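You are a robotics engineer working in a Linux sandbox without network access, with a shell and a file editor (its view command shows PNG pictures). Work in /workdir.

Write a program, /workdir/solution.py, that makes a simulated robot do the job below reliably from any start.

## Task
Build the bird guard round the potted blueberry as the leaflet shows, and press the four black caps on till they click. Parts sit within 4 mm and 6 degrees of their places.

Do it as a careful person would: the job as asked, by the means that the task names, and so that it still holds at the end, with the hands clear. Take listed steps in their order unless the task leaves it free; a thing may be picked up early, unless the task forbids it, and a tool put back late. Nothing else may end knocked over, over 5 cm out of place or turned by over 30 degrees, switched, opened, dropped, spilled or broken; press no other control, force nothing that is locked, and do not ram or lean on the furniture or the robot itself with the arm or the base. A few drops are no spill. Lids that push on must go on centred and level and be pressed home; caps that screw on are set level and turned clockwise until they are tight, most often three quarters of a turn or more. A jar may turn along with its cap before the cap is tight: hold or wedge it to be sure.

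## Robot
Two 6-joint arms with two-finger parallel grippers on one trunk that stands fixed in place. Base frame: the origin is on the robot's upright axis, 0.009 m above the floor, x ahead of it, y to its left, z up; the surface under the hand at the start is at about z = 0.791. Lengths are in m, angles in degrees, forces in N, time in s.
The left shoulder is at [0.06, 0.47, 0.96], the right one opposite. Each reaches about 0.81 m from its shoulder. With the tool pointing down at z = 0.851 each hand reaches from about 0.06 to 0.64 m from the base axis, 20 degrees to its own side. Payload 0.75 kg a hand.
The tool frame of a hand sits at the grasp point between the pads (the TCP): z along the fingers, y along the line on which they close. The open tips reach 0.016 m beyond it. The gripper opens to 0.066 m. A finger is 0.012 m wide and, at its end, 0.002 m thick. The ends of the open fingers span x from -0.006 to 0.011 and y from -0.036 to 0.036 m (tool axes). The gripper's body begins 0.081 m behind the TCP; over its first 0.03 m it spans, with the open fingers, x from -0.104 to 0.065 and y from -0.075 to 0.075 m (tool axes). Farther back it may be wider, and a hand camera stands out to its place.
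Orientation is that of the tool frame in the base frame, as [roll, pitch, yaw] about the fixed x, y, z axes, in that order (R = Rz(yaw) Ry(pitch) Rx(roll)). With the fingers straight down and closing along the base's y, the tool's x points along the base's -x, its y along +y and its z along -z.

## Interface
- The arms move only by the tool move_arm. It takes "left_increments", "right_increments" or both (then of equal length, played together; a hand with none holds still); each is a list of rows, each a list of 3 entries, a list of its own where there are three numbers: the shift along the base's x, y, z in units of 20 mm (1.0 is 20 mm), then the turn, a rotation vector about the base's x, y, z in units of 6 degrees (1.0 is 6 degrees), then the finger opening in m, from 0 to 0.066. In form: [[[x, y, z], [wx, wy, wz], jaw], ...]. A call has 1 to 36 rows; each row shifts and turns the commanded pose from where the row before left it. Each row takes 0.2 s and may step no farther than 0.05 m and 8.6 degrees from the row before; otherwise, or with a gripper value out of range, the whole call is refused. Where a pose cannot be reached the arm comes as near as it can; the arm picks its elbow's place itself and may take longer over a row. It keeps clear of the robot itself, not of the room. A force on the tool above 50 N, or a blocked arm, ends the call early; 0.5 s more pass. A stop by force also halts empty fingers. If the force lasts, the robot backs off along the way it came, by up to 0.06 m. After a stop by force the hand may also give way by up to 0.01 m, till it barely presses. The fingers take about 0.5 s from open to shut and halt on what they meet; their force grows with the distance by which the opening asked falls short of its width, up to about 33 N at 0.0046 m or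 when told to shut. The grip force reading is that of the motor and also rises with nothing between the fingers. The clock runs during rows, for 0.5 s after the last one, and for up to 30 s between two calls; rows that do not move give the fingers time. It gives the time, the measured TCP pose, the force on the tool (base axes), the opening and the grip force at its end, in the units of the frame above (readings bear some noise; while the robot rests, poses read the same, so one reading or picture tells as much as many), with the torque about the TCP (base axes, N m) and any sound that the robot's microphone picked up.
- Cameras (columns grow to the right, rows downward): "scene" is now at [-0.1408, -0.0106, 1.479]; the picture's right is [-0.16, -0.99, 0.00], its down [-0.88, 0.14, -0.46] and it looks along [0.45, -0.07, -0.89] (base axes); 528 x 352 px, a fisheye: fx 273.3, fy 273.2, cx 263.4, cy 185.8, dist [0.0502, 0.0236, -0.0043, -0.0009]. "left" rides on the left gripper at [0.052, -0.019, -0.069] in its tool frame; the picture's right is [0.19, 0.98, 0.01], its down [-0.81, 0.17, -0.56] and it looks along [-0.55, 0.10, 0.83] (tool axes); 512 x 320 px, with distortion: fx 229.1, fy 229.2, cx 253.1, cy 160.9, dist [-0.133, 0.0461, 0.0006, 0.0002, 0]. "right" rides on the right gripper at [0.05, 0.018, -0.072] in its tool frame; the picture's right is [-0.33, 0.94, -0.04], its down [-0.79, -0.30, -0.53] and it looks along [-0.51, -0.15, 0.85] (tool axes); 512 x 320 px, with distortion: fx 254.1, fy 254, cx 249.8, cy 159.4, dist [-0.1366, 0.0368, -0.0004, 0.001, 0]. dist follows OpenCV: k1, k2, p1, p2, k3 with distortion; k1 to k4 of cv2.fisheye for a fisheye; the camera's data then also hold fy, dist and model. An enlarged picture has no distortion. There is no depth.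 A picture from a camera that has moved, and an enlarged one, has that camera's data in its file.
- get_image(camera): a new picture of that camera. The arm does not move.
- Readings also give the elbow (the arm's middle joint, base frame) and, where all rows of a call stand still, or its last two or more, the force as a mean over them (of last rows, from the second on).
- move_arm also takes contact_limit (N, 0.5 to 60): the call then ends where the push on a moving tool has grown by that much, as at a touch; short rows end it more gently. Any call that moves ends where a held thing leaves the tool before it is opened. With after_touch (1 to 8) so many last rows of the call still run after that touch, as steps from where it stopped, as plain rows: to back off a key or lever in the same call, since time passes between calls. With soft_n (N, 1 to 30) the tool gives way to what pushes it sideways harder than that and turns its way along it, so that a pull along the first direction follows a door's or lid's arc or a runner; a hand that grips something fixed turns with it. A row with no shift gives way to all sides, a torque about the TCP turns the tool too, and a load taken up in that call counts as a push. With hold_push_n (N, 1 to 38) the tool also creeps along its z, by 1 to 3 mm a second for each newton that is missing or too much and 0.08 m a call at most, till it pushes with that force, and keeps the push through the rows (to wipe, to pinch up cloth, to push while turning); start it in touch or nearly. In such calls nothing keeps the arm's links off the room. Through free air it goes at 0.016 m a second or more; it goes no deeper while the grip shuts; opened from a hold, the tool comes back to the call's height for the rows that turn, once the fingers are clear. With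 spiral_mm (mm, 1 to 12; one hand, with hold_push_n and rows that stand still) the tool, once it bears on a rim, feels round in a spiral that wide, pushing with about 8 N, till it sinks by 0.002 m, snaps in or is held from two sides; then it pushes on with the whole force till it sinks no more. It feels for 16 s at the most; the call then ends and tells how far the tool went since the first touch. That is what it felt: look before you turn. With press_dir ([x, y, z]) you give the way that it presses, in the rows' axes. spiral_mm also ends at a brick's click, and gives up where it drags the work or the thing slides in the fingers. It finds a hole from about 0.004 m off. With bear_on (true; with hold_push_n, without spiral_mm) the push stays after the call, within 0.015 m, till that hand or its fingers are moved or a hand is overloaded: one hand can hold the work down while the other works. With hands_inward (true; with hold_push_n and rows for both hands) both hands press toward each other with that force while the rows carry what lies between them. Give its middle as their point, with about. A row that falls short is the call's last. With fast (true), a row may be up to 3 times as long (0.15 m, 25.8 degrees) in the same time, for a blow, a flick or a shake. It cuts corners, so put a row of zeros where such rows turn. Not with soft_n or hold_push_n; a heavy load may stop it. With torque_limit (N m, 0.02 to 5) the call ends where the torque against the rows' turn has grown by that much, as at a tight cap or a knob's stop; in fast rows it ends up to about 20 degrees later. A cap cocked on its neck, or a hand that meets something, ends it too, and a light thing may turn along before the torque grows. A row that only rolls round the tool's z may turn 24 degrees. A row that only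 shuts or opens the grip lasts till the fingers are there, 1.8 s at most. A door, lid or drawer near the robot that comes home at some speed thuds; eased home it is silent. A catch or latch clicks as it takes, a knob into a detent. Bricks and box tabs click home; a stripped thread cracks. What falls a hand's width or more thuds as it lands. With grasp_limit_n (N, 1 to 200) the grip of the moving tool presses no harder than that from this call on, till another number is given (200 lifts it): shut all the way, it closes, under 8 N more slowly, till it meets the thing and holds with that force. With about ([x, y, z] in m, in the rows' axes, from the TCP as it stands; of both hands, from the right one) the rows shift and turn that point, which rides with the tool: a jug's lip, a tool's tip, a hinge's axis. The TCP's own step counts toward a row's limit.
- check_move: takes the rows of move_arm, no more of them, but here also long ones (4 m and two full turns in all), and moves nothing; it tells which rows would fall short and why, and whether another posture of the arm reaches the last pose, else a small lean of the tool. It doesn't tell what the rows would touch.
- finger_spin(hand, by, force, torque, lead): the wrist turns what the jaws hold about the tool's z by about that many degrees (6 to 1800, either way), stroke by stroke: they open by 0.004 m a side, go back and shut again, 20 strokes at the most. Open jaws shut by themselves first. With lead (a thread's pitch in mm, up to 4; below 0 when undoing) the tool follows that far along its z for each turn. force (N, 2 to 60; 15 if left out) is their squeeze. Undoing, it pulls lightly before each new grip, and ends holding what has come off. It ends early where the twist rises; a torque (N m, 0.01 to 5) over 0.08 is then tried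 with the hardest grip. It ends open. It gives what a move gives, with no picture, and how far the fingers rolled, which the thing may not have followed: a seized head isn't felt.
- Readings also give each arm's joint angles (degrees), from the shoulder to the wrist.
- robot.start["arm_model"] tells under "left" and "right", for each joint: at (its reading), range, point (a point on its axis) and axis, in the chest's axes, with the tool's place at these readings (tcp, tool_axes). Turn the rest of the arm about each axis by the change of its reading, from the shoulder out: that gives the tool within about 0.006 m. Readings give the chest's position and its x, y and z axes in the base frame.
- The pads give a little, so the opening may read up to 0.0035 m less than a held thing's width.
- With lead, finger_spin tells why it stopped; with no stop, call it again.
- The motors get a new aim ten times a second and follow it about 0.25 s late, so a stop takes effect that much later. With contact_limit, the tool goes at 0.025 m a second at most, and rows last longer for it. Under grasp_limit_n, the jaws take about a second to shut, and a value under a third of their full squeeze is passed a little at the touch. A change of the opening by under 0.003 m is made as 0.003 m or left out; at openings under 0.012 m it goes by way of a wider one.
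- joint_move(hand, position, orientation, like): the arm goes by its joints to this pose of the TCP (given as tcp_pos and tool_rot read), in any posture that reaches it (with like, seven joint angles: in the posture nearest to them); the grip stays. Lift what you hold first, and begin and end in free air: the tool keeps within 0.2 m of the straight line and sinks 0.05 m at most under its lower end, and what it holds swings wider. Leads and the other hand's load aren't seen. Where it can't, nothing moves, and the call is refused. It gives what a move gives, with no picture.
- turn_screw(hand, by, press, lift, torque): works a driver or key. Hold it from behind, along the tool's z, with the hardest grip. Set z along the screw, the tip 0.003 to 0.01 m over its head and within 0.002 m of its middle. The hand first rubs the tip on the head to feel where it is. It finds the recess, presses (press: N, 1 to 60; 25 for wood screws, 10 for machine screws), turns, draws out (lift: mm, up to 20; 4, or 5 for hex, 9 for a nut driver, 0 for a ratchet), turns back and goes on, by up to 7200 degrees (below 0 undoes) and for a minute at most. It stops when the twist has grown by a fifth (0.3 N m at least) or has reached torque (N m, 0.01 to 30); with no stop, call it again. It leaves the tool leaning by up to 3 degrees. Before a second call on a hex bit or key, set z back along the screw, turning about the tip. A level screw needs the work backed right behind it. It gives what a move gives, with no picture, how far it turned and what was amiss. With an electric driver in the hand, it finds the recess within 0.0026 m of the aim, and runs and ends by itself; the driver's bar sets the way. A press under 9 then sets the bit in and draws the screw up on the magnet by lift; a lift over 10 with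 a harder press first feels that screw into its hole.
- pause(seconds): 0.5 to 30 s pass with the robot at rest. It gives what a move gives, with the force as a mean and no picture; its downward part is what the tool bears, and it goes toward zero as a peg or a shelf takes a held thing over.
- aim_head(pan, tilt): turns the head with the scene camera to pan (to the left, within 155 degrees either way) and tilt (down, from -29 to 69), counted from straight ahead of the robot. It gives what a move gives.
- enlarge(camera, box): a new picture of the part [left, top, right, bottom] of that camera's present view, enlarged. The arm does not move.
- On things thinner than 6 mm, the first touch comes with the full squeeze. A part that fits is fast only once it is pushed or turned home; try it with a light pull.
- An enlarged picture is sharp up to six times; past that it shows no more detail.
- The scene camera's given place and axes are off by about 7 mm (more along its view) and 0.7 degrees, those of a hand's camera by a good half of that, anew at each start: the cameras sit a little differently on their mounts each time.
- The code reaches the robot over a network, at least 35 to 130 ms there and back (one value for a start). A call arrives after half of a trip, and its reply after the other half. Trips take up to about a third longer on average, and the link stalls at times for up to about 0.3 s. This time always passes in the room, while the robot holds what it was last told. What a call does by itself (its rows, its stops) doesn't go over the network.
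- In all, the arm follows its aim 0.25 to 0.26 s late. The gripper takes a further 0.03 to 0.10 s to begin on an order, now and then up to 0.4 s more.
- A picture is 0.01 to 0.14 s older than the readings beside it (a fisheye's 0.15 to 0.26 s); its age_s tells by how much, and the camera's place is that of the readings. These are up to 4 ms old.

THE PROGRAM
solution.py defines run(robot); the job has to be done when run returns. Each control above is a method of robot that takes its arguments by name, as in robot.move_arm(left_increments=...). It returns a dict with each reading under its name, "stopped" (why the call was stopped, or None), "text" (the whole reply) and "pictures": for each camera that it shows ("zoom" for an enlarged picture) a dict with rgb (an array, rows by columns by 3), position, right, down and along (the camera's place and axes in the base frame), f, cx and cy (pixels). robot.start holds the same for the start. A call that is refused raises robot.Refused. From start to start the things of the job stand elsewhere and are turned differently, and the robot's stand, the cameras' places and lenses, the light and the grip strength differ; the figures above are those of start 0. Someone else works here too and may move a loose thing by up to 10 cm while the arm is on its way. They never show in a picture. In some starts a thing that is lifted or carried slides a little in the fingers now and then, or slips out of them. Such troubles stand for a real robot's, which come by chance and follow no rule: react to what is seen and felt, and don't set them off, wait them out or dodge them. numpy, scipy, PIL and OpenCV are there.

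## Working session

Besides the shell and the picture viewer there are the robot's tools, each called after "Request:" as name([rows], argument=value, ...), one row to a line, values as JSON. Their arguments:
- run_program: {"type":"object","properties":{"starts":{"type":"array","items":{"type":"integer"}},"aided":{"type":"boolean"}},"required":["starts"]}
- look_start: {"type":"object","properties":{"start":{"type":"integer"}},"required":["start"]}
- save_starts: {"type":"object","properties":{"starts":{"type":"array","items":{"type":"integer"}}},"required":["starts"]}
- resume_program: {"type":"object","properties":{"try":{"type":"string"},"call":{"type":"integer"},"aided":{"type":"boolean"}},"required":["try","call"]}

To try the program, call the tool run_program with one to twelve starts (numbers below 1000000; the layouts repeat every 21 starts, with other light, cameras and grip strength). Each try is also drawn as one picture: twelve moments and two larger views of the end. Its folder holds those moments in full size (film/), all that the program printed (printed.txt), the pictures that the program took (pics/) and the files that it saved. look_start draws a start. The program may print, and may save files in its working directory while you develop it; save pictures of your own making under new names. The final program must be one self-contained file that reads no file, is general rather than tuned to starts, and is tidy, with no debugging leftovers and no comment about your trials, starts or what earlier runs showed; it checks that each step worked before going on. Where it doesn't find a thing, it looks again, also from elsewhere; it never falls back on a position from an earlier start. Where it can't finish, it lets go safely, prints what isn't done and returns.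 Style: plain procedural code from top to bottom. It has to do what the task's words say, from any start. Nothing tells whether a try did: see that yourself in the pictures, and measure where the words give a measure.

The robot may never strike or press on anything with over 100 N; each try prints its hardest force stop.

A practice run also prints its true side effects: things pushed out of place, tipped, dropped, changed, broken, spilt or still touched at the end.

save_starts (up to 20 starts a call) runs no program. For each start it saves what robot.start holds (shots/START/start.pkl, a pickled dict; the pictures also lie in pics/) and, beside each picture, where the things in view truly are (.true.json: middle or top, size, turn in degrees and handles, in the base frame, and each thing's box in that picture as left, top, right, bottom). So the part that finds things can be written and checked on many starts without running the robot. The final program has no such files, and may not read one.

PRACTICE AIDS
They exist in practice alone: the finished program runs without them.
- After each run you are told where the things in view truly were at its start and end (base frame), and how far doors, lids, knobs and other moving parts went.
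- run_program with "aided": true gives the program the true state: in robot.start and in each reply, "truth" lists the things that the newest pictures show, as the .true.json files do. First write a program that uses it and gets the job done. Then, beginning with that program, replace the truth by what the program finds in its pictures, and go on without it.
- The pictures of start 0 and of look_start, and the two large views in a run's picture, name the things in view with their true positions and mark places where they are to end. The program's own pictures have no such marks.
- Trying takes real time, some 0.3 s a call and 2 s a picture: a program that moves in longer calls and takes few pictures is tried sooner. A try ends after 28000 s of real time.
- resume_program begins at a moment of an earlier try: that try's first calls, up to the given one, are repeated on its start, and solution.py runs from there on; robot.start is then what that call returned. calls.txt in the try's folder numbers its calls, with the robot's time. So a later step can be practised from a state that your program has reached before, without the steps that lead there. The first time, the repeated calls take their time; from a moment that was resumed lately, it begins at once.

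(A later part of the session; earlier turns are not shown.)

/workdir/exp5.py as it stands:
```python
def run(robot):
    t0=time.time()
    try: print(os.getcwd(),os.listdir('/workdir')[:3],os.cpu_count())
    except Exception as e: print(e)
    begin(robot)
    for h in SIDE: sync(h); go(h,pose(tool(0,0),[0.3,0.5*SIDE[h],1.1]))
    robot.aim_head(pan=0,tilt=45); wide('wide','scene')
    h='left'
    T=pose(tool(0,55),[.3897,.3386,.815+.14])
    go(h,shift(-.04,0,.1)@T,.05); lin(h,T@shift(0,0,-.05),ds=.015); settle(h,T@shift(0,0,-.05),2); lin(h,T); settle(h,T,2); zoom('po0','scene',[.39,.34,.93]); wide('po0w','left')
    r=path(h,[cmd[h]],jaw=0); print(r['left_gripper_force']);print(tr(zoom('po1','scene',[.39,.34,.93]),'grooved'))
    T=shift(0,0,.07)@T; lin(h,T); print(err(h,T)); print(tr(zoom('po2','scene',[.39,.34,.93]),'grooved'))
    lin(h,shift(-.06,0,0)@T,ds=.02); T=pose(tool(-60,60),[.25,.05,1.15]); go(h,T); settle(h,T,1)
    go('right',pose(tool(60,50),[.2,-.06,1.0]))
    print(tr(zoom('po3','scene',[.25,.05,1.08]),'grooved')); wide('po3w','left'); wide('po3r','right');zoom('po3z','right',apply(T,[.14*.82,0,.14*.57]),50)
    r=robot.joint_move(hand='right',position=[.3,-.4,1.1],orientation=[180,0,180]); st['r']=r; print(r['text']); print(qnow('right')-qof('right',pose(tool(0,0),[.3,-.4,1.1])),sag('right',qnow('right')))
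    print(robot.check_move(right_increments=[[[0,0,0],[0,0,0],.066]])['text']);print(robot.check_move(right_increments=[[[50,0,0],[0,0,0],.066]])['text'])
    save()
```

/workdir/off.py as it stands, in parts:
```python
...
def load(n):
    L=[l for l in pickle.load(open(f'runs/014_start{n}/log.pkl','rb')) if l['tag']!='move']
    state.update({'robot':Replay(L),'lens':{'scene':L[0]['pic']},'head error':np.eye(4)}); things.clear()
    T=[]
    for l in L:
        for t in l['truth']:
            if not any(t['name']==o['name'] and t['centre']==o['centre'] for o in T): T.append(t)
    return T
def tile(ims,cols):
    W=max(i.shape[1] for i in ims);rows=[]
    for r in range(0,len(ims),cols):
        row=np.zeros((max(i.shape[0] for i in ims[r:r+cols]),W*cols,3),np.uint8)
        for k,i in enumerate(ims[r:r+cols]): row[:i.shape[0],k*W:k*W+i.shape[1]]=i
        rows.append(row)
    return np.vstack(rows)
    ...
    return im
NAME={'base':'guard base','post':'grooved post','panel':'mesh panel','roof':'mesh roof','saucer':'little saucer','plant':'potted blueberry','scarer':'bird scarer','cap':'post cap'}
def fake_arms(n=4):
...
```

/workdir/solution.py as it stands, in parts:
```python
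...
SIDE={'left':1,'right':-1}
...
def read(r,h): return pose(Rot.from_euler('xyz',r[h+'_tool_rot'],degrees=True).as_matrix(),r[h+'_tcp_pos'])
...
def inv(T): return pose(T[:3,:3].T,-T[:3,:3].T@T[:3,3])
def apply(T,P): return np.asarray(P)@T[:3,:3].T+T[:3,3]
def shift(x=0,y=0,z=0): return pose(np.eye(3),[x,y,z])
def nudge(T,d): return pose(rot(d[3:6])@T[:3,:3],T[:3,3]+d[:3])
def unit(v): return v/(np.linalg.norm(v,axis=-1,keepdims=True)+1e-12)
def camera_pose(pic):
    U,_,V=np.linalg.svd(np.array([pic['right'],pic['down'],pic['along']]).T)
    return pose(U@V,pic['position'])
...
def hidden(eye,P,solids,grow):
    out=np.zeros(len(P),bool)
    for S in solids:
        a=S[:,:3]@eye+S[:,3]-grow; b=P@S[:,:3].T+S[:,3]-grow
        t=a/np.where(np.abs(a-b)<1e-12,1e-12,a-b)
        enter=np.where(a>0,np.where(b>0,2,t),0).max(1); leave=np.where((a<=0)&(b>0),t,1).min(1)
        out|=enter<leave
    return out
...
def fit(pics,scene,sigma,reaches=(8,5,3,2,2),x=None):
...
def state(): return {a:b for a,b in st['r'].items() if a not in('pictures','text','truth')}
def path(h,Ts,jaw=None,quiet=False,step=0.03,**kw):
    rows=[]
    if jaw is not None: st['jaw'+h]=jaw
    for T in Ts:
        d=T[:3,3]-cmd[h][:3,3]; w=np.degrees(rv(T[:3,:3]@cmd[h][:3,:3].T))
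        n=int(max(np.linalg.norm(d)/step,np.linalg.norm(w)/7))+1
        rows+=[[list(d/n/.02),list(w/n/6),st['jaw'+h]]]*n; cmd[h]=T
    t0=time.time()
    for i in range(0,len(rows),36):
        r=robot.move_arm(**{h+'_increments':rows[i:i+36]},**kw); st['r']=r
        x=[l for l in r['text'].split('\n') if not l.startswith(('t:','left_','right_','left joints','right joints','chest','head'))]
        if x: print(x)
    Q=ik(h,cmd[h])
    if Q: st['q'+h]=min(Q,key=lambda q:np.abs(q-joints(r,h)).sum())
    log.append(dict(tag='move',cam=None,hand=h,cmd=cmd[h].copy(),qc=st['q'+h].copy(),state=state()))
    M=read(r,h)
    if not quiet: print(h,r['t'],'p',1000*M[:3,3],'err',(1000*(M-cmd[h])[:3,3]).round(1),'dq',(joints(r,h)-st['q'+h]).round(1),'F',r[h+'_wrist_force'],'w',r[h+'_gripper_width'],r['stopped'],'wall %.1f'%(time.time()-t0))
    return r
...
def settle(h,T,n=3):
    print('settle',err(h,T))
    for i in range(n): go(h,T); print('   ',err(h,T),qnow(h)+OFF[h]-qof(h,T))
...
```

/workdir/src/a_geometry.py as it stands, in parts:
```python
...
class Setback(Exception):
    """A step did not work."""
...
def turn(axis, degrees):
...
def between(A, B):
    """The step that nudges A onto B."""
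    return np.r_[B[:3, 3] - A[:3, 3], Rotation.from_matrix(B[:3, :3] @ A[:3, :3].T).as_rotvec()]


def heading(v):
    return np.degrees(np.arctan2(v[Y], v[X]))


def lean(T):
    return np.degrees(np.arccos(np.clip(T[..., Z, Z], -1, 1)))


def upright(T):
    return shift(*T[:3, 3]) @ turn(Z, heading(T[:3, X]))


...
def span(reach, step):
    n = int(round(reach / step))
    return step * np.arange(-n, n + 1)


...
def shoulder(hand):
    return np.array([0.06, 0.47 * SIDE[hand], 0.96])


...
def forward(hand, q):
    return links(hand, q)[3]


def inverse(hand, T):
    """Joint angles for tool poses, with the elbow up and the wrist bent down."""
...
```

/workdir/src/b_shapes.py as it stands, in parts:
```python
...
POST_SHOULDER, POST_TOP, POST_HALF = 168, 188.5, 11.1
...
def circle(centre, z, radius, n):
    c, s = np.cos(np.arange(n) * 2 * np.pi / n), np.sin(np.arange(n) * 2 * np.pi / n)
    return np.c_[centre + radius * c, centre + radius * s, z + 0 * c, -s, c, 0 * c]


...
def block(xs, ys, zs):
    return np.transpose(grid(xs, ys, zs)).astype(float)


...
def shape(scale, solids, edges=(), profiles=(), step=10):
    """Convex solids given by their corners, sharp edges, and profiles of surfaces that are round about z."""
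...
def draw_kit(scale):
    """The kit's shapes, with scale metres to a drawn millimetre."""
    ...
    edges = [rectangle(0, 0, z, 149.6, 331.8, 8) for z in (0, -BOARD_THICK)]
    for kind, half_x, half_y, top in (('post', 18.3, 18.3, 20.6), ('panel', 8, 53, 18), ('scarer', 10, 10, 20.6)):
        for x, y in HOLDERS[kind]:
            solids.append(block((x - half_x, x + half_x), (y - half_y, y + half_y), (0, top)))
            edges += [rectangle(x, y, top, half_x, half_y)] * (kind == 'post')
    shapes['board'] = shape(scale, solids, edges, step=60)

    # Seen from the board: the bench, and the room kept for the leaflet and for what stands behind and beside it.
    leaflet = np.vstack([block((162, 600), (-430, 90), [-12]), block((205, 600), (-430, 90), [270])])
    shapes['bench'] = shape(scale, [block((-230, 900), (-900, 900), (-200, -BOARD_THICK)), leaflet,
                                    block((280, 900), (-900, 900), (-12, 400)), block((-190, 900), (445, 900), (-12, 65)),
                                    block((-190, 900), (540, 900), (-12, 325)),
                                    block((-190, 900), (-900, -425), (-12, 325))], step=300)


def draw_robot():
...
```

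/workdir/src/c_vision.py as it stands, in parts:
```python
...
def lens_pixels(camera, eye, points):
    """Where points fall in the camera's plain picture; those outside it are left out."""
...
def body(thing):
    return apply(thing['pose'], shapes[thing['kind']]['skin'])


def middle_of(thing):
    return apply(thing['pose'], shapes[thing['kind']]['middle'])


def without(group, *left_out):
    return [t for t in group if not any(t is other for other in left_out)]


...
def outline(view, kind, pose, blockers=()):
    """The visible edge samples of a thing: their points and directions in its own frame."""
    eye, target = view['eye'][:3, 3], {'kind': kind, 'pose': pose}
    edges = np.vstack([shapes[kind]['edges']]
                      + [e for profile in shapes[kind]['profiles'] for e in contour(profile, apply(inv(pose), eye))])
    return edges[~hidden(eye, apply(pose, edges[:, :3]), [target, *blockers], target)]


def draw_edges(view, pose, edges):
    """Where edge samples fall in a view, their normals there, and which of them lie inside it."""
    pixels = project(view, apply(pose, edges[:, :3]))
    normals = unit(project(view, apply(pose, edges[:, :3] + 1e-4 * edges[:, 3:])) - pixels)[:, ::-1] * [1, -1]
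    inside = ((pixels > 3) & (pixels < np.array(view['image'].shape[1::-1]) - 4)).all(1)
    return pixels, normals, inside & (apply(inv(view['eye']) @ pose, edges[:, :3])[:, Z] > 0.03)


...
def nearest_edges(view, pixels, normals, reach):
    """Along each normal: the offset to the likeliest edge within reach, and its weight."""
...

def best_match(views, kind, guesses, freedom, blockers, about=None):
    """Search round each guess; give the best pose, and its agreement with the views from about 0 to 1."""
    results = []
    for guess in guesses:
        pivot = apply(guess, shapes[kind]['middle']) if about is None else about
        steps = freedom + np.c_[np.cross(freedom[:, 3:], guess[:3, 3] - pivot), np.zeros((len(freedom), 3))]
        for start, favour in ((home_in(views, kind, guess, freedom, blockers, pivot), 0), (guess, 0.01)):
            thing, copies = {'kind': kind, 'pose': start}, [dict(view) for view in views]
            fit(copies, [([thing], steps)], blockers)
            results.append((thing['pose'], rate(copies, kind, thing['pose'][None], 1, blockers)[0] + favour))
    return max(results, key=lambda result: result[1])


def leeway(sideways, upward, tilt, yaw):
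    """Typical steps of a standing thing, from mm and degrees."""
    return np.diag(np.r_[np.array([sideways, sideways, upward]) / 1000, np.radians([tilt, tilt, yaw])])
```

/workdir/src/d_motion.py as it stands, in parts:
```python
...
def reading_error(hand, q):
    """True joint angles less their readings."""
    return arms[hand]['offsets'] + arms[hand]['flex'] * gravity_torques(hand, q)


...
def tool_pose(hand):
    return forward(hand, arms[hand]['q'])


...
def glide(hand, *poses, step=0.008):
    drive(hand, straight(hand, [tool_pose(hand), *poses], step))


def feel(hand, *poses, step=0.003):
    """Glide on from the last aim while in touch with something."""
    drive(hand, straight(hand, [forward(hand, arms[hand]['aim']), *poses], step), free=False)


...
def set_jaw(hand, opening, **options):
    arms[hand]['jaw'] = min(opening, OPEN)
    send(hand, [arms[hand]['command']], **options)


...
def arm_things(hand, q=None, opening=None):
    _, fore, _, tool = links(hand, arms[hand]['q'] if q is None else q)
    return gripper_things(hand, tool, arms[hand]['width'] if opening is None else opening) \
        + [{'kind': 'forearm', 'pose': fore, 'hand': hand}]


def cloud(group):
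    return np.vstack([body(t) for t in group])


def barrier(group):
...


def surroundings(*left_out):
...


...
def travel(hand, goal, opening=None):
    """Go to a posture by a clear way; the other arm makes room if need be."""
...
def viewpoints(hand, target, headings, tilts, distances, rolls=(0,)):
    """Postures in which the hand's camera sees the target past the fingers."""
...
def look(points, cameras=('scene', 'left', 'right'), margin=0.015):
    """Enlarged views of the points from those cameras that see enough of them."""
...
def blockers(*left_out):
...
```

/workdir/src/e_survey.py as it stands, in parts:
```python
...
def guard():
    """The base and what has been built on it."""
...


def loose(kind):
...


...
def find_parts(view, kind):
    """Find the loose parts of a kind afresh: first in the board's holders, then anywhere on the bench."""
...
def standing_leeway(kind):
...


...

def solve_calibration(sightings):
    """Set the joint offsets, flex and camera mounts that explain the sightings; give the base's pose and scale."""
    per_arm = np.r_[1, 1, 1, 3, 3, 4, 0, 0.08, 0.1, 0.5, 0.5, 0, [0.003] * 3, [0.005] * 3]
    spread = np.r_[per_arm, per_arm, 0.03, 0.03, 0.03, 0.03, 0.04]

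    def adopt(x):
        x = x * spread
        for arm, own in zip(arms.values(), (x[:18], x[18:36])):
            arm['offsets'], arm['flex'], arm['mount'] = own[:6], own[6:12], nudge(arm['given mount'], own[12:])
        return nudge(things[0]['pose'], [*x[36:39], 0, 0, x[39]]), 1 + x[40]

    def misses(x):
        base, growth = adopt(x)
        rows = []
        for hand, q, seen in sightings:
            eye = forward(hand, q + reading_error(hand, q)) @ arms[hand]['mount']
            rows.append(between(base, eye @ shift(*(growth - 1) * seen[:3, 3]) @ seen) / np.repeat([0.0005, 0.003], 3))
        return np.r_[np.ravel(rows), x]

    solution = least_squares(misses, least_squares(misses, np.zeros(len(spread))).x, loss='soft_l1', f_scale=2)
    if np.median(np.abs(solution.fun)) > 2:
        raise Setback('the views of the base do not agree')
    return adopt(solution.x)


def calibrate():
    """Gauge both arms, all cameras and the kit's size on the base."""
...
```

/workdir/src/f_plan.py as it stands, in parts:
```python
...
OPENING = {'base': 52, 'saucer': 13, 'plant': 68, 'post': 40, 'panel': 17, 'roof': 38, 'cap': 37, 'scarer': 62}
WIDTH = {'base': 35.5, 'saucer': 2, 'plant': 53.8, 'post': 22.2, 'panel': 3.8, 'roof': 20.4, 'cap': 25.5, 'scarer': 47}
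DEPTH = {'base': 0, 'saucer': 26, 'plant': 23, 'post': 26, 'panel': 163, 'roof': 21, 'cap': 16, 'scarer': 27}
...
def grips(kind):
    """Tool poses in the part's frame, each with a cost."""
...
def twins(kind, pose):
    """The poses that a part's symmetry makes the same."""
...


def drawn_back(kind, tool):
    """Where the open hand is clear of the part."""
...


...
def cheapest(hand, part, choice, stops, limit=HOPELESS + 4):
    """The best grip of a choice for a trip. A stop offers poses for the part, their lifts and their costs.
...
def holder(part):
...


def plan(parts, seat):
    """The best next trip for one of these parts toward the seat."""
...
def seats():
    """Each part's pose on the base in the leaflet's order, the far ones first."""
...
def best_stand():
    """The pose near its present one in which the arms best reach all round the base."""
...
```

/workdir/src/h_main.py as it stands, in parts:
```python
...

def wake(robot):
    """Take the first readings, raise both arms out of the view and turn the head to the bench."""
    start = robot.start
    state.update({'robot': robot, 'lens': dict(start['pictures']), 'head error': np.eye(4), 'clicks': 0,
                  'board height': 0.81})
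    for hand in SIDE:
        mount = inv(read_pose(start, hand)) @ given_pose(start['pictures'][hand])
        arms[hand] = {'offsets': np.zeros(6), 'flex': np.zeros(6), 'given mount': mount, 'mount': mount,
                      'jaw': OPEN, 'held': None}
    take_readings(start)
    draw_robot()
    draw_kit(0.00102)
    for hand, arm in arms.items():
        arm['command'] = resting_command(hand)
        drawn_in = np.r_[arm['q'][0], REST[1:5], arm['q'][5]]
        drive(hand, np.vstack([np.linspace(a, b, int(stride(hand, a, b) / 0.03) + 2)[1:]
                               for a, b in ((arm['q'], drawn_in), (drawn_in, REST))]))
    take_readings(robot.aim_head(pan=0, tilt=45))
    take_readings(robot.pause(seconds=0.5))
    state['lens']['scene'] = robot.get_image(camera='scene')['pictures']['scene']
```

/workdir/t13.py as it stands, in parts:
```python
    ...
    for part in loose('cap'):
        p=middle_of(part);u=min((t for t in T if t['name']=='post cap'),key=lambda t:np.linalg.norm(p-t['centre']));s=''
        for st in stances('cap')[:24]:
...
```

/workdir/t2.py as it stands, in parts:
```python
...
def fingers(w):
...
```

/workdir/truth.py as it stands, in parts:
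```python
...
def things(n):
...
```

View /workdir/v/a.png

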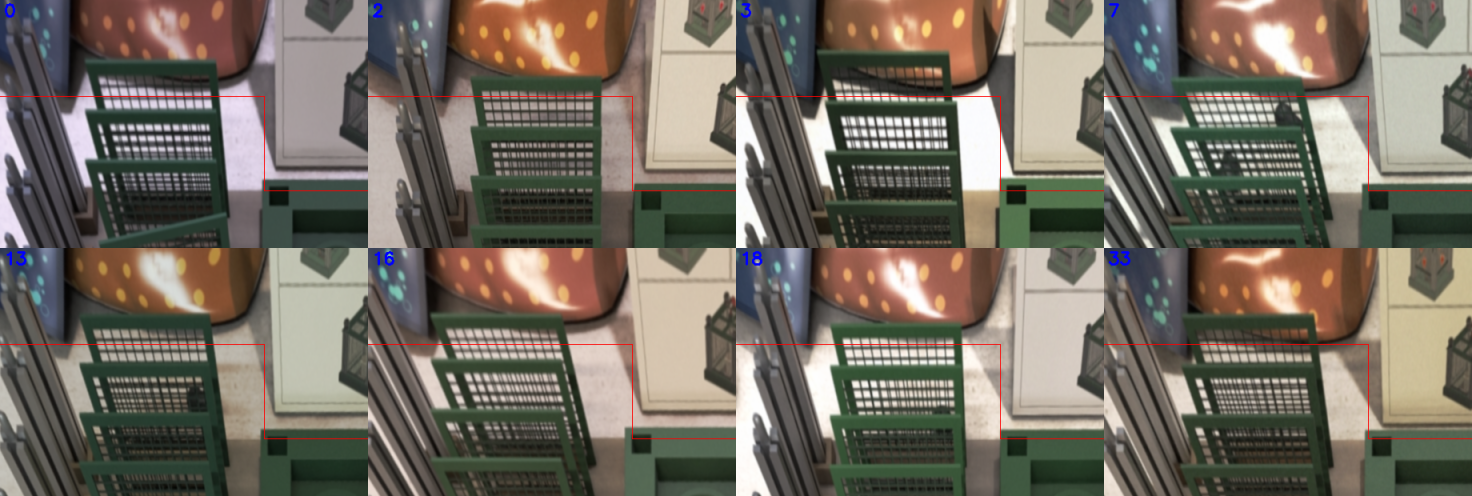

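```bash
cd /workdir && sed -i 's/(-430, 90), \[-12\]/(-430, 82), [-12]/; s/(-430, 90), \[270\]/(-430, 82), [270]/' src/b_shapes.py && cat > src/g_skills.py <<'EOF'
# ---------------------------------------------------------------- measuring on the way

def likest(kind, pose, wanted):
    """Of the poses that the part's symmetry makes the same, the one nearest to that wanted."""
    M = inv(pose) @ wanted
    angle, fold = heading([M[X, X] + M[Y, Y], M[Y, X] - M[X, Y]]), FOLD.get(kind, 0.01)
    return pose @ turn(Z, fold * round(angle / fold))


def slippage(hand):
    """Typical steps of a part between the fingers."""
    return np.diag([0.003, 0.001, 0.003, 0.02, 0.07, 0.02]) @ np.kron(np.eye(2), tool_pose(hand)[:3, :3].T)


def hold(hand, part):
    arms[hand].update(held=part, grip=inv(part['pose']) @ tool_pose(hand))


def match(part, views):
    """Bring a part's pose up to date, whether it stands or is held."""
    kind, hand, guesses = part['kind'], holder(part), [part['pose']]
    if hand:
        pose, score = best_match(views, kind, guesses, slippage(hand), blockers(part), tool_pose(hand)[:3, 3])
    else:
        pose, score = best_match(views, kind, guesses, standing_leeway(kind), blockers(part))
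    if score < SURE[kind] - 0.12:
        raise Setback(f'the {kind} is not seen where it should be')
    part['pose'] = likest(kind, pose, part['pose'])
    if hand:
        hold(hand, part)


def measure(part, seat):
    """Measure a part and the guard in the same pictures; give the step from the part to its seat."""
    kind, hand = part['kind'], holder(part)
    mouth = apply(things[0]['pose'] @ seat, mm(block((-25, 25), (-25, 25), (DEPTH[kind] - 20, DEPTH[kind]))))
    views = look(np.vstack([body(part), mouth]))
    match(part, views)
    freedom = slippage(hand) if hand else leeway(2, 2, 2, 2)
    fit(views, [(guard(), leeway(2, 0.2, 0, 1)), ([part], freedom)], blockers(), (6, 4, 3, 2, 2))
    if hand:
        hold(hand, part)
    return between(part['pose'], likest(kind, things[0]['pose'] @ seat, part['pose']))


def watch(hand, part, pose):
    """Put the idle hand's camera where it will see the part at that pose, from another side than the head does."""
    target, actor = pose[:3, 3], OTHER[hand]
    busy = [{'kind': part['kind'], 'pose': pose}] + arm_things(actor, inverse(actor, pose @ arms[actor]['grip']))
    standing = without(things, part)
    obstacles = barrier(surroundings() + busy + arm_things(actor))
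    marks = apply(pose, shapes[part['kind']]['edges'][::3, :3])
    weights = np.exp((target[Z] - marks[:, Z]) / 0.08)
    head_ray = unit(target - camera_pose('scene')[:3, 3])

    def merit(q):
        eye = forward(hand, q) @ arms[hand]['mount']
        seen = ~hidden(eye[:3, 3], marks, standing + busy[1:] + arm_things(hand, q, OPEN))
        framed = len(lens_pixels(hand, eye, marks)) / len(marks) * len(lens_pixels(hand, eye, [target - [0, 0, 0.03]]))
        ray = target - eye[:3, 3]
        return framed * weights[seen].sum() / weights.sum() * np.linalg.norm(np.cross(unit(ray), head_ray)) \
            - np.linalg.norm(ray) - 0.15 * (q is not arms[hand]['q'])

    aim = (target + apply(pose, shapes[part['kind']]['middle'])) / 2
    choice = viewpoints(hand, aim, heading(target - shoulder(hand)) + span(60, 15), (40, 52, 64, 76), (0.24, 0.3, 0.38))
    for q in sorted([arms[hand]['q'], *choice], key=merit, reverse=True):
        if gap(cloud(arm_things(hand, q, OPEN)), obstacles, 0.05) > 0.035:
            if q is not arms[hand]['q']:
                travel(hand, q, OPEN)
            return


# ---------------------------------------------------------------- handling

SQUEEZE = {'plant': 8, 'scarer': 5}  # in N; all else takes the hardest grip


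def take(hand, part, grip):
    """Close on a part, unless a second look shows that it lies otherwise."""
    kind, planned = part['kind'], part['pose']
    travel(hand, inverse(hand, drawn_back(kind, planned @ grip)), min(mm(OPENING[kind]), OPEN))
    match(part, look(body(part), margin=0.025))
    change = between(planned, part['pose'])
    if not holder(part) and (np.linalg.norm(change[:3]) > 0.008 or np.linalg.norm(change[3:]) > 0.2):
        return False
    tool = part['pose'] @ grip
    glide(hand, nudge(tool, 0.7 * between(tool, drawn_back(kind, tool))))
    glide(hand, tool)
    settle(hand, tool, 0.001)
    set_jaw(hand, 0, grasp_limit_n=SQUEEZE.get(kind, 200))
    hold(hand, part)
    if not 0.6 * mm(WIDTH[kind]) - 0.0008 < arms[hand]['width'] < 1.3 * mm(WIDTH[kind]) + 0.003:
        let_go(hand)
        raise Setback(f'the {hand} hand missed the {kind}')
    return True


def let_go(hand):
    kind = arms[hand]['held']['kind']
    arms[hand]['held'] = None
    set_jaw(hand, mm(OPENING[kind]))
    glide(hand, drawn_back(kind, tool_pose(hand)))


def lift(hand, height):
    feel(hand, shift(z=height) @ forward(hand, arms[hand]['aim']), step=0.005)


def move_base():
    """Slide the base a little, so that the arms reach all round it."""
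    base, goal = things[0], best_stand()
    if np.allclose(goal, base['pose']):
        return
    grip, costs = grips('base')
    grip, costs = (twins('base', np.eye(4))[:, None] @ grip).reshape(-1, 4, 4), np.tile(costs, 4)
    stops = [(base['pose'][None], 0, 0), (goal[None], 0, 0)]
    cost, g, hand = min((*cheapest(hand, base, (grip, costs), stops)[:2], hand) for hand in SIDE)
    if cost < np.inf and take(hand, base, grip[g]):
        feel(hand, shift(z=0.001) @ goal @ arms[hand]['grip'], step=0.005)
        let_go(hand)
        match(base, look(body(base), margin=0.03))
        base['pose'] = upright(base['pose'])
        base['pose'][Z, 3] = state['board height']


def hand_over(hand, meeting, grip):
    travel(hand, inverse(hand, meeting @ arms[hand]['grip']))
    take(OTHER[hand], arms[hand]['held'], grip)
    let_go(hand)


def put_down(hand, pose):
    arm = arms[hand]
    travel(hand, inverse(hand, shift(z=0.02) @ pose @ arm['grip']))
    match(arm['held'], look(body(arm['held'])))
    glide(hand, shift(z=0.001) @ pose @ arm['grip'], step=0.004)
    let_go(hand)


def line_up(hand, seat, offset, within):
    """Bring the held part to this offset from its seat, as the cameras see them."""
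    arm = arms[hand]
    for _ in range(3):
        measure(arm['held'], seat)
        goal = things[0]['pose'] @ seat @ offset
        miss = between(arm['held']['pose'], goal)
        sideways = np.linalg.norm(miss[:2]) + 0.06 * np.linalg.norm(miss[3:])
        if sideways > 0.003:
            goal = shift(z=0.004) @ goal
        glide(hand, goal @ arm['grip'], step=0.005)
        settle(hand, goal @ arm['grip'], within, inv(arm['grip'])[:3, 3])
        if sideways <= 0.003:
            return


def lower(hand, seat):
    """Lower the held part straight into its seat."""
    arm = arms[hand]
    depth = mm(DEPTH[arm['held']['kind']]) - arm['early']
    line_up(hand, seat, shift(z=depth + 0.005), 0.0007)
    tool = things[0]['pose'] @ seat @ arm['grip']
    glide(hand, shift(z=max(depth - 0.035, 0.005)) @ tool, step=0.004)
    feel(hand, shift(z=0.0005) @ tool, step=0.007)


def catch_socket(hand, seat):
    """Dip one corner of the post's foot into its socket, slide it into the socket's corner and stand it up."""
    arm = arms[hand]
    toward = np.sign(apply(inv(things[0]['pose'] @ seat), shoulder(hand))[:2])
    corner = shift(*toward * mm(POST_HALF))

    def offset(inset, height, tilt):
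        return shift(*-toward * inset, mm(DEPTH['post']) + height) @ corner @ turn(Y, tilt * toward[X]) \
            @ turn(X, -tilt * toward[Y]) @ inv(corner)

    line_up(hand, seat, offset(0.002, 0.004, 4), 0.0007)
    tools = [things[0]['pose'] @ seat @ offset(*way) @ arm['grip'] for way in
             ((0.002, -0.003, 4), (-0.0015, -0.004, 4), (-0.001, -0.007, 0), (0, -0.012, 0), (0, -mm(25), 0))]
    feel(hand, *tools[:4], step=0.0015)
    feel(hand, tools[4])


def press_cap(hand, seat):
    pass


def seat_part(hand, seat, pose):
    """Carry the held part over its seat, put it in, let go, and check that it sits there."""
    arm, part = arms[hand], arms[hand]['held']
    kind = part['kind']
    release = inv(things[0]['pose']) @ pose
    arm['early'] = release[Z, 3] - seat[Z, 3]
    height = mm(DEPTH[kind]) + 0.012 - arm['early']
    watch(OTHER[hand], part, shift(z=height) @ pose)
    travel(hand, inverse(hand, shift(z=height) @ pose @ arm['grip']))
    for _ in range(4):
        (catch_socket if kind == 'post' else lower)(hand, release)
        miss = measure(part, release)
        if np.linalg.norm(miss[:2]) < 0.003 and miss[Z] > -0.006:
            break
        lift(hand, (things[0]['pose'] @ release @ arm['grip'] - forward(hand, arm['aim']))[Z, 3] + height)
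    else:
        raise Setback(f'the {kind} does not go into its place')
    if kind == 'cap':
        press_cap(hand, release)
    let_go(hand)
    part['pose'] = likest(kind, things[0]['pose'] @ seat, part['pose'])
    miss = measure(part, seat)
    if np.linalg.norm(miss[:3]) > 0.0035 or np.linalg.norm(miss[3:]) > np.radians(5):
        raise Setback(f'the {kind} does not sit in its place')
    if kind == 'post':
        part['pose'] = things[0]['pose'] @ seat
    part['fitted'] = True
EOF
cat >> src/h_main.py <<'EOF'


def survey(view):
    for kind in ('saucer', 'plant', 'roof', 'scarer', 'post', 'panel', 'cap'):
        find_parts(view, kind)


def install(kind, seat):
    """Bring a part of this kind to the seat, by way of the other hand or the board where that is needed."""
    for _ in range(12):
        parts = [part for part in loose(kind) if holder(part)] or loose(kind)
        if not parts:
            raise Setback(f'no loose {kind} is found')
        trip = plan(parts, things[0]['pose'] @ seat)
        hand, part = trip['hand'], trip['part']
        if not holder(part):
            part['pose'] = trip['poses'][0]
            if take(hand, part, trip['grip']):
                lift(hand, 0.035)
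                match(part, look(body(part), margin=0.025))
        elif trip['way'] == 'hand over':
            hand_over(hand, trip['poses'][-1], trip['next grip'])
        elif trip['way'] == 'put down':
            put_down(hand, trip['poses'][-1])
        else:
            return seat_part(hand, seat, trip['poses'][-1])
    raise Setback(f'the {kind} does not get to its place')


def run(robot):
    wake(robot)
    survey(calibrate())
    move_base()
    for kind, seat in seats():
        install(kind, seat)
EOF
cat > dev.py <<'EOF'
# ================================================================ DEV ONLY
import pickle as _pk, time as _tm, traceback as _tb, os as _os
np.set_printoptions(precision=1, suppress=True, linewidth=200)
_D = {'n': 0, 't': 0, 'truth': [], 'pic': 0, 'calls': [], 'w0': _tm.time()}
_NAME = {'base':'guard base','post':'grooved post','panel':'mesh panel','roof':'mesh roof','saucer':'little saucer','plant':'potted blueberry','scarer':'bird scarer','cap':'post cap'}
def log(*a):
    with open('log.txt', 'a') as f: print('#%d %.0fs' % (_D['n'], _D['t']), *a, file=f)
def md(d): return np.r_[d[:3] * 1000, np.degrees(d[3:])]
class _Robot:
    def __init__(s, r): s.r = r; s.start = r.start; s.Refused = r.Refused
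    def __getattr__(s, name):
        def call(**k):
            rep = getattr(s.r, name)(**k); _D['n'] += 1; _D['t'] = rep.get('t', _D['t'])
            if rep.get('truth') and rep.get('pictures'):
                if _D.get('last') not in ('enlarge', 'get_image'): _D['truth'] = []
                _D['truth'] += rep['truth']
            _D['last'] = name
            if name == 'move_arm':
                _D['calls'].append((_D['n'], {h: arms[h].get('command') for h in arms}, {a: b for a, b in rep.items() if a not in ('pictures', 'truth')}))
                odd = [l for l in rep['text'].replace('. ', '\n').split('\n') if any(w in l.lower() for w in ('sound', 'click', 'thud', 'reach', 'micro', 'heard'))]
                if rep['stopped'] or odd: log('!!', rep['stopped'], odd)
            return rep
        return call
def _overlay(v, ths, blk):
    im = (255 * (np.clip(v['image'][..., ::-1] - 20, 0, 255) / 255.) ** .75).astype(np.uint8).copy()
    for t in ths:
        p, n, i = draw_edges(v, t['pose'], outline(v, t['kind'], t['pose'], without(blk, t))); p, n = p[i], n[i]
        if not len(p): continue
        o, w = nearest_edges(v, p, n, 2)
        for a, oo, ww in zip(p, o, w): cv2.circle(im, tuple(np.round(a * 8).astype(int).tolist()), 7, (0, 255, 255) if ww > 0 and abs(oo) < 1 else (0, 0, 255), -1, cv2.LINE_AA, 3)
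    return im
def _save(tag, views, ths, blk):
    if not views: return
    _os.makedirs('o', exist_ok=True)
    ims = [_overlay(v, ths, blk) for v in views]; H = max(i.shape[0] for i in ims)
    cv2.imwrite('o/%04d_%s.jpg' % (_D['n'], tag), np.hstack([np.pad(i, ((0, H - i.shape[0]), (0, 4), (0, 0))) for i in ims]), [1, 90])
def _world(): return ({k: v for k, v in state.items() if k not in ('robot', 'lens')}, arms, things)
def _dump(tag, views, part):
    _os.makedirs('o', exist_ok=True)
    vs = [dict({k: v[k] for k in ('camera', 'f', 'centre', 'eye')}, image=cv2.imencode('.jpg', np.clip(v['image'] - 19.5, 0, 255).astype(np.uint8), [1, 97])[1]) for v in views]
    _pk.dump((_world(), vs, part, _D['truth']), open('o/%04d_%s.pkl' % (_D['n'], tag), 'wb'))
def _err(part):
    c = [u for u in _D['truth'] if u['name'] == _NAME[part['kind']] and 'centre' in u]
    if not c: return ''
    u = min(c, key=lambda u: np.linalg.norm(middle_of(part) - u['centre']))
    return 'err %s lean %.1f/%s' % (1000 * (middle_of(part) - u['centre']), lean(part['pose']), u.get('tilt'))
def ckpt(tag, *args):
    _os.makedirs('ck', exist_ok=True)
    _pk.dump((_world(), {c: dict(l, rgb=np.zeros(l['rgb'].shape[:2] + (0,))) for c, l in state['lens'].items()}, _D.get('step'), args), open('ck/%d.pkl' % _D['n'], 'wb')); log('CKPT', tag, 'wall %.0f cpu %.0f' % (_tm.time() - _D['w0'], _tm.process_time()))
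def _wrap(name):
    def deco(g):
        f = globals()[name]; globals()[name] = lambda *a, **k: g(f, *a, **k)
    return deco
@_wrap('best_match')
def _(f, *a, **k):
    r = f(*a, **k); _D['score'] = r[1]; return r
@_wrap('match')
def _(f, part, views, *a):
    P = part['pose']; _D['views'] = views; _dump(part['kind'], views, part)
    try: return f(part, views, *a)
    finally:
        log('match', part['kind'], ''.join(v['camera'][0] for v in views), '%.2f' % _D['score'], md(between(P, part['pose'])), '' if _D.get('meas') else _err(part))
        _save(part['kind'], views, [part], blockers())
@_wrap('measure')
def _(f, part, seat):
    B = things[0]['pose']; _D['meas'] = 1
    try: r = f(part, seat)
    finally: _D['meas'] = 0
    log('  to seat', md(r), 'base', md(between(B, things[0]['pose']))[[0, 1, 2, 5]], _err(part)); _save(part['kind'], _D['views'], guard() + [part], blockers()); return r
@_wrap('plan')
def _(f, *a):
    p = f(*a); log('plan', p['hand'], p['way'], '%.1f' % p['cost'], 'grip', p['grip'][:3, 3] * 1000, 't%.0f' % (180 - lean(p['grip'])), [inverse(p['hand'], P @ p['grip']).round().astype(int).tolist() for P in p['poses']]); return p
@_wrap('take')
def _(f, hand, part, grip):
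    r = f(hand, part, grip); log('took', hand, part['kind'], r, 'width %.1f' % (arms[hand]['width'] * 1000), state['reply'][hand + '_gripper_force'], md(between(grip, arms[hand]['grip'])) if r else ''); return r
@_wrap('seat_part')
def _(f, *a):
    ckpt('seat_part', *a); return f(*a)
@_wrap('survey')
def _(f, view):
    r = f(view); log('survey', *['%s %s' % (t['kind'], _err(t)[4:]) for t in things if t['kind'] != 'board' and not t.get('fitted')]); _save('survey', [view], things, things); _dump('survey', [view], None); return r
@_wrap('solve_calibration')
def _(f, s):
    r = f(s); _pk.dump((s, _world()), open('cal.pkl', 'wb'))
    res = np.array([md(between(r[0], forward(h, q + reading_error(h, q)) @ arms[h]['mount'] @ shift(*(r[1] - 1) * T[:3, 3]) @ T)) for h, q, T in s])
    log('calibration n', len(s), 'k %.4f' % (r[1] * state['scale'] * 1000), 'rms*10', res.std(0) * 10, r[0][:3, 3] * 1000, *[arms[h]['offsets'] for h in SIDE]); return r
def restore(robot, path):
    (s, a, t), lens, _D['step'], args = _pk.load(open(path, 'rb'))
    state.update(s, robot=robot, lens=lens); arms.update(a); things[:] = t; draw_robot(); draw_kit(state['scale']); _D['n'] = int(path.split('/')[-1][:-4])
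    return args
def steps(first=0, last=99):
    for i, (kind, seat) in enumerate(seats()):
        if first <= i <= last:
            _D['step'] = i; ckpt('step %d %s' % (i, kind)); install(kind, seat)
    _D['step'] = last + 1; ckpt('end')
_run = run
def run(robot):
    try: experiment(_Robot(robot))
    except Exception as e:
        log(_tb.format_exc()); print('FAILED', repr(e))
    _pk.dump(_D['calls'], open('calls.pkl', 'wb'))
EOF
cat > mk.sh <<'EOF'
#!/bin/bash
# mk.sh            -> final program;  mk.sh dev < experiment -> with harness
cd /workdir; python3 - <<'PY'
import glob
open('solution.py','w').write('\n\n\n'.join(open(f).read().strip('\n') for f in sorted(glob.glob('src/[a-z]_*.py')))+'\n')
PY
if [ "$1" = dev ]; then cat dev.py >> solution.py; cat >> solution.py; fi
python3 -m py_compile solution.py && wc -l solution.py
EOF
chmod +x mk.sh; ./mk.sh dev <<'EOF'
def experiment(robot):
    wake(robot); survey(calibrate()); ckpt('surveyed'); move_base(); steps(0, 2)
EOF
```

```text
1686 solution.py
```

Request:
run_program(starts=[4,2], aided=true)

```text
start 4: the program ran to its end; ended at 123 s after 66 calls; force stops 0; side effects: none; picture: runs/015_start4/film.png
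truly, at the start (base frame, m): grooved post middle [0.601, 0.34, 0.91], turned 90.0 degrees; mesh panel middle [0.604, 0.223, 0.886], turned -90.0 degrees; grooved post middle [0.53, 0.34, 0.91], turned 90.0 degrees; mesh panel middle [0.555, 0.223, 0.886], turned -90.0 degrees; grooved post middle [0.459, 0.34, 0.91], turned -86.0 degrees; mesh panel middle [0.506, 0.222, 0.886], turned -90.0 degrees; grooved post middle [0.388, 0.339, 0.91], turned 90.0 degrees; mesh panel middle [0.457, 0.222, 0.886], turned -90.0 degrees; little saucer middle [0.39, -0.113, 0.824], turned -90.0 degrees; potted blueberry middle [0.389, -0.221, 0.89], turned -90.0 degrees; mesh roof middle [0.542, -0.221, 0.831], turned -90.0 degrees; bird scarer middle [0.56, -0.097, 0.852], turned -90.0 degrees; post cap middle [0.456, 0.407, 0.814], turned -64.0 degrees; post cap middle [0.43, 0.387, 0.814], turned 175.0 degrees; guard board middle [0.489, 0.025, 0.819], turned -90.0 degrees; guard base middle [0.527, 0.025, 0.831], turned -90.0 degrees
truly, at the end (base frame, m): grooved post middle [0.601, 0.34, 0.91], turned 90.0 degrees; mesh panel middle [0.604, 0.223, 0.886], turned -90.0 degrees; grooved post middle [0.53, 0.34, 0.91], turned 90.0 degrees; mesh panel middle [0.555, 0.223, 0.886], turned -90.0 degrees; grooved post middle [0.459, 0.34, 0.91], turned -86.0 degrees; mesh panel middle [0.506, 0.222, 0.886], turned -90.0 degrees; grooved post middle [0.388, 0.339, 0.91], turned 90.0 degrees; mesh panel middle [0.457, 0.222, 0.886], turned -90.0 degrees; little saucer middle [0.39, -0.143, 0.824], turned -90.0 degrees; potted blueberry middle [0.389, -0.221, 0.89], turned -90.0 degrees; mesh roof middle [0.542, -0.221, 0.831], turned -90.0 degrees; bird scarer middle [0.56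, -0.097, 0.852], turned -90.0 degrees; post cap middle [0.456, 0.407, 0.814], turned -64.0 degrees; post cap middle [0.43, 0.387, 0.814], turned 175.0 degrees; guard base middle [0.498, 0.028, 0.831], turned -81.0 degrees; guard board middle [0.489, 0.025, 0.819], turned -90.0 degrees
truly, parts that move: small spray bottle trigger turns from 0 (shut) to 20 (open) degrees: -0 at the start, -0 to -0 on the way, -0 at the end
FAILED Setback('the saucer is not seen where it should be')

start 2: the program ran to its end; ended at 194 s after 94 calls; force stops 0; side effects: guard plant is still touched; picture: runs/015_start2/film.png
truly, at the start (base frame, m): grooved post middle [0.523, 0.187, 0.908], turned 91.0 degrees; mesh panel middle [0.532, 0.069, 0.883], turned -89.0 degrees; grooved post middle [0.451, 0.186, 0.908], turned -90.0 degrees; mesh panel middle [0.482, 0.068, 0.883], turned -89.0 degrees; grooved post middle [0.379, 0.185, 0.908], turned 91.0 degrees; mesh panel middle [0.432, 0.067, 0.883], turned -89.0 degrees; grooved post middle [0.308, 0.184, 0.908], turned -2.0 degrees; mesh panel middle [0.383, 0.067, 0.883], turned -89.0 degrees; little saucer middle [0.314, -0.273, 0.82], turned -89.0 degrees; potted blueberry middle [0.314, -0.383, 0.887], turned -89.0 degrees; mesh roof middle [0.469, -0.381, 0.827], turned -89.0 degrees; bird scarer middle [0.486, -0.256, 0.848], turned -89.0 degrees; post cap middle [0.265, 0.258, 0.811], turned -99.0 degrees; post cap middle [0.321, 0.223, 0.811], turned -47.0 degrees; post cap middle [0.331, 0.056, 0.823], turned 40.0 degrees; post cap middle [0.239, 0.088, 0.811], turned -121.0 degrees
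truly, at the end (base frame, m): grooved post middle [0.523, 0.187, 0.908], turned 91.0 degrees; mesh panel middle [0.532, 0.069, 0.883], turned -89.0 degrees; grooved post middle [0.451, 0.186, 0.908], turned -90.0 degrees; mesh panel middle [0.482, 0.068, 0.883], turned -89.0 degrees; grooved post middle [0.379, 0.185, 0.908], turned 91.0 degrees; mesh panel middle [0.432, 0.067, 0.883], turned -89.0 degrees; grooved post middle [0.308, 0.184, 0.908], turned -2.0 degrees; mesh panel middle [0.383, 0.067, 0.883], turned -89.0 degrees; little saucer middle [0.45, -0.132, 0.826], turned 122.0 degrees; potted blueberry middle [0.312, -0.383, 0.921], turned -89.0 degrees; mesh roof middle [0.469, -0.381, 0.827], turned -89.0 degrees; bird scarer middle [0.486, -0.256, 0.848], turned -89.0 degrees; post cap middle [0.265, 0.258, 0.811], turned -99.0 degrees; post cap middle [0.321, 0.223, 0.811], turned -47.0 degrees; post cap middle [0.331, 0.056, 0.823], turned 40.0 degrees; post cap middle [0.239, 0.087, 0.811], turned -117.0 degrees
FAILED Setback('the right arm finds no clear way')
```

```bash
cd /workdir && cat > lg.sh <<'EOF'
#!/bin/bash
# lg.sh run start [pattern]
grep -v -e '^  File' -e '^    ' -e '^$' -e Traceback runs/$1_start$2/log.txt | grep -E "${3:-.}" | sed -E 's/ +/ /g; s/\[ /[/g; s/ \]/]/g; s/\. / /g; s/\.\]/]/g; s/, /,/g' | cut -c1-${W:-200}
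EOF
chmod +x lg.sh; W=700 ./lg.sh 015 4; ./lg.sh 015 2
```

```text
#49 96s calibration n 18 k 1.0181 rms*10 [2.4 3.4 2.7 0.8 1.4 0.4] [529.4 29.4 815.2] [0.2 0 -0.2 -1.6 -0 6.5] [-0.2 -0.5 0.2 2.1 -2.2 0.9]
#55 96s survey saucer [2.8 3.8 0.3] lean 0.1/0 plant [5.2 2.2 1.7] lean 0.1/0 roof [4.4 2.6 0.4] lean 0.1/0 scarer [4.6 2.9 -0.1] lean 0.0/0 post [1.5 5.2 1.6] lean 0.8/0 post [-0.1 3.5 1.4] lean 0.6/0 post [0.4 4.4 1.1] lean 0.2/0 post [1.2 4.9 -0] lean 0.3/0 panel [2.5 5.3 0.6] lean 2.4/1 panel [3 5.4 0.3] lean 2.5/1 panel [2.5 4.3 0.2] lean 2.1/1 panel [3.2 4.6 -0] lean 2.4/1 cap [-96.6 -339.2 12] lean 104.1/84 cap [-12.3 -2.8 -0.2] lean 93.5/84
#55 96s CKPT surveyed wall 87 cpu 12
#57 110s match base s 0.87 [0.1 -0 -0 -0.3 0.2 -0] err [2.5 4.4 -0] lean 0.3/0
#60 114s took left base True width 35.7 27.2 [-0.4 -0.6 0.4 -0.1 -0 -0.1]
#64 119s match base s 0.89 [-1.4 -0.2 0.1 -0.3 0.1 -0.1] err [2.6 3.7 0.6] lean 0.5/0
#64 119s CKPT step 0 saucer wall 108 cpu 13
#64 119s plan left seat 0.7 grip [0.9 -35.3 23.8] t19 [[61,54,47,3,60,-62],[43,43,68,11,53,-85]]
#66 123s match saucer s 0.13 [0 0 0 0 0 0] err [2.3 33.5 0.3] lean 0.1/0
<run_path>.Setback: the saucer is not seen where it should be
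#52 108s calibration n 18 k 1.0217 rms*10 [3.3 3.4 2.8 0.6 0.9 0.7] [458.1 -129.4 811.7] [0.4 0.2 -0.4 -1.6 -0.6 2.8] [0.5 -0 -0.1 -0.3 -2.7 2.7]
#58 108s survey saucer [8.5 2.8 0.9] lean 0.1/0 plant [11 2.8 2.2] lean 0.7/0 roof [9.1 2.8 0.9] lean 0.3/0 scarer [8.7 2.7 0.4] lean 0.0/0 post [4.5 1 0.4] lean 0.3/0 post [4.8 1.2 0.2] lean 0.3/0 po
#58 108s CKPT surveyed wall 99 cpu 13
#58 108s CKPT step 0 saucer wall 99 cpu 13
#58 108s plan right seat 0.4 grip [0.9 35.4 23.8] t19 [[37,26,101,-4,72,117],[51,36,82,-20,54,19]]
#61 123s match saucer sr 0.83 [0.9 -0.5 -1 0.3 -0.1 -0] err [9.1 1.8 -0.1] lean 0.3/0
#65 128s took right saucer True width 3.1 27.3 [-0.2 -0.8 2 0.1 0.2 -0.2]
#68 130s match saucer sr 0.80 [-0 0.2 0.5 -0.4 0.9 0] err [9.1 2.4 -0.5] lean 1.2/2
#68 130s plan right seat 0.1 grip [1 34.1 25.9] t18 [[35,28,95,18,45,-109]]
#68 130s CKPT seat_part wall 114 cpu 15
#72 147s match saucer r 0.69 [-0.4 2.3 -0.5 0.7 0.3 -0] 
#72 147s to seat [-0 -1.4 -36.5 -0.7 -0.1 0] base [-1 0.5 -0 0.1] err [5.9 3.7 -0.6] lean 0.7/1
#79 153s match saucer r 0.75 [-1.2 -1.9 1.2 -0.5 0.7 -0] 
#79 153s to seat [2.4 1.1 -3.2 0.3 -0.7 -0] base [0.5 -0 -0 0.1] err [6.1 2.3 1] lean 0.8/1
#82 157s match saucer r 0.84 [-0.3 0.2 -0.2 -0 0 -0] 
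#82 157s to seat [0.6 -0.1 0.7 -0.1 -0.1 0] base [0.2 0.2 0 -0.1] err [7 3.6 -0.9] lean 0.1/0
#82 157s CKPT step 1 plant wall 151 cpu 15
#82 157s plan right seat 0.2 grip [0 0 54.1] t56 [[54,12,138,-61,67,148],[55,28,106,-85,43,121]]
#85 172s match plant r 0.69 [2.3 -3.2 -1.3 0.3 -0.7 -0] err [12.3 -0.8 1] lean 0.2/0
#90 179s took right plant True width 52.7 7.5 [0.3 -0.7 -1.4 -0.3 -0.1 0]
#92 181s match plant r 0.83 [-1.5 0.7 -0.2 1.8 0.6 0] err [11.8 -2.4 0.3] lean 2.2/0
#92 181s plan right seat 0.1 grip [0.1 0.7 53] t58 [[23,33,100,77,53,-122]]
#92 181s CKPT seat_part wall 175 cpu 18
<run_path>.Setback: the right arm finds no clear way
```

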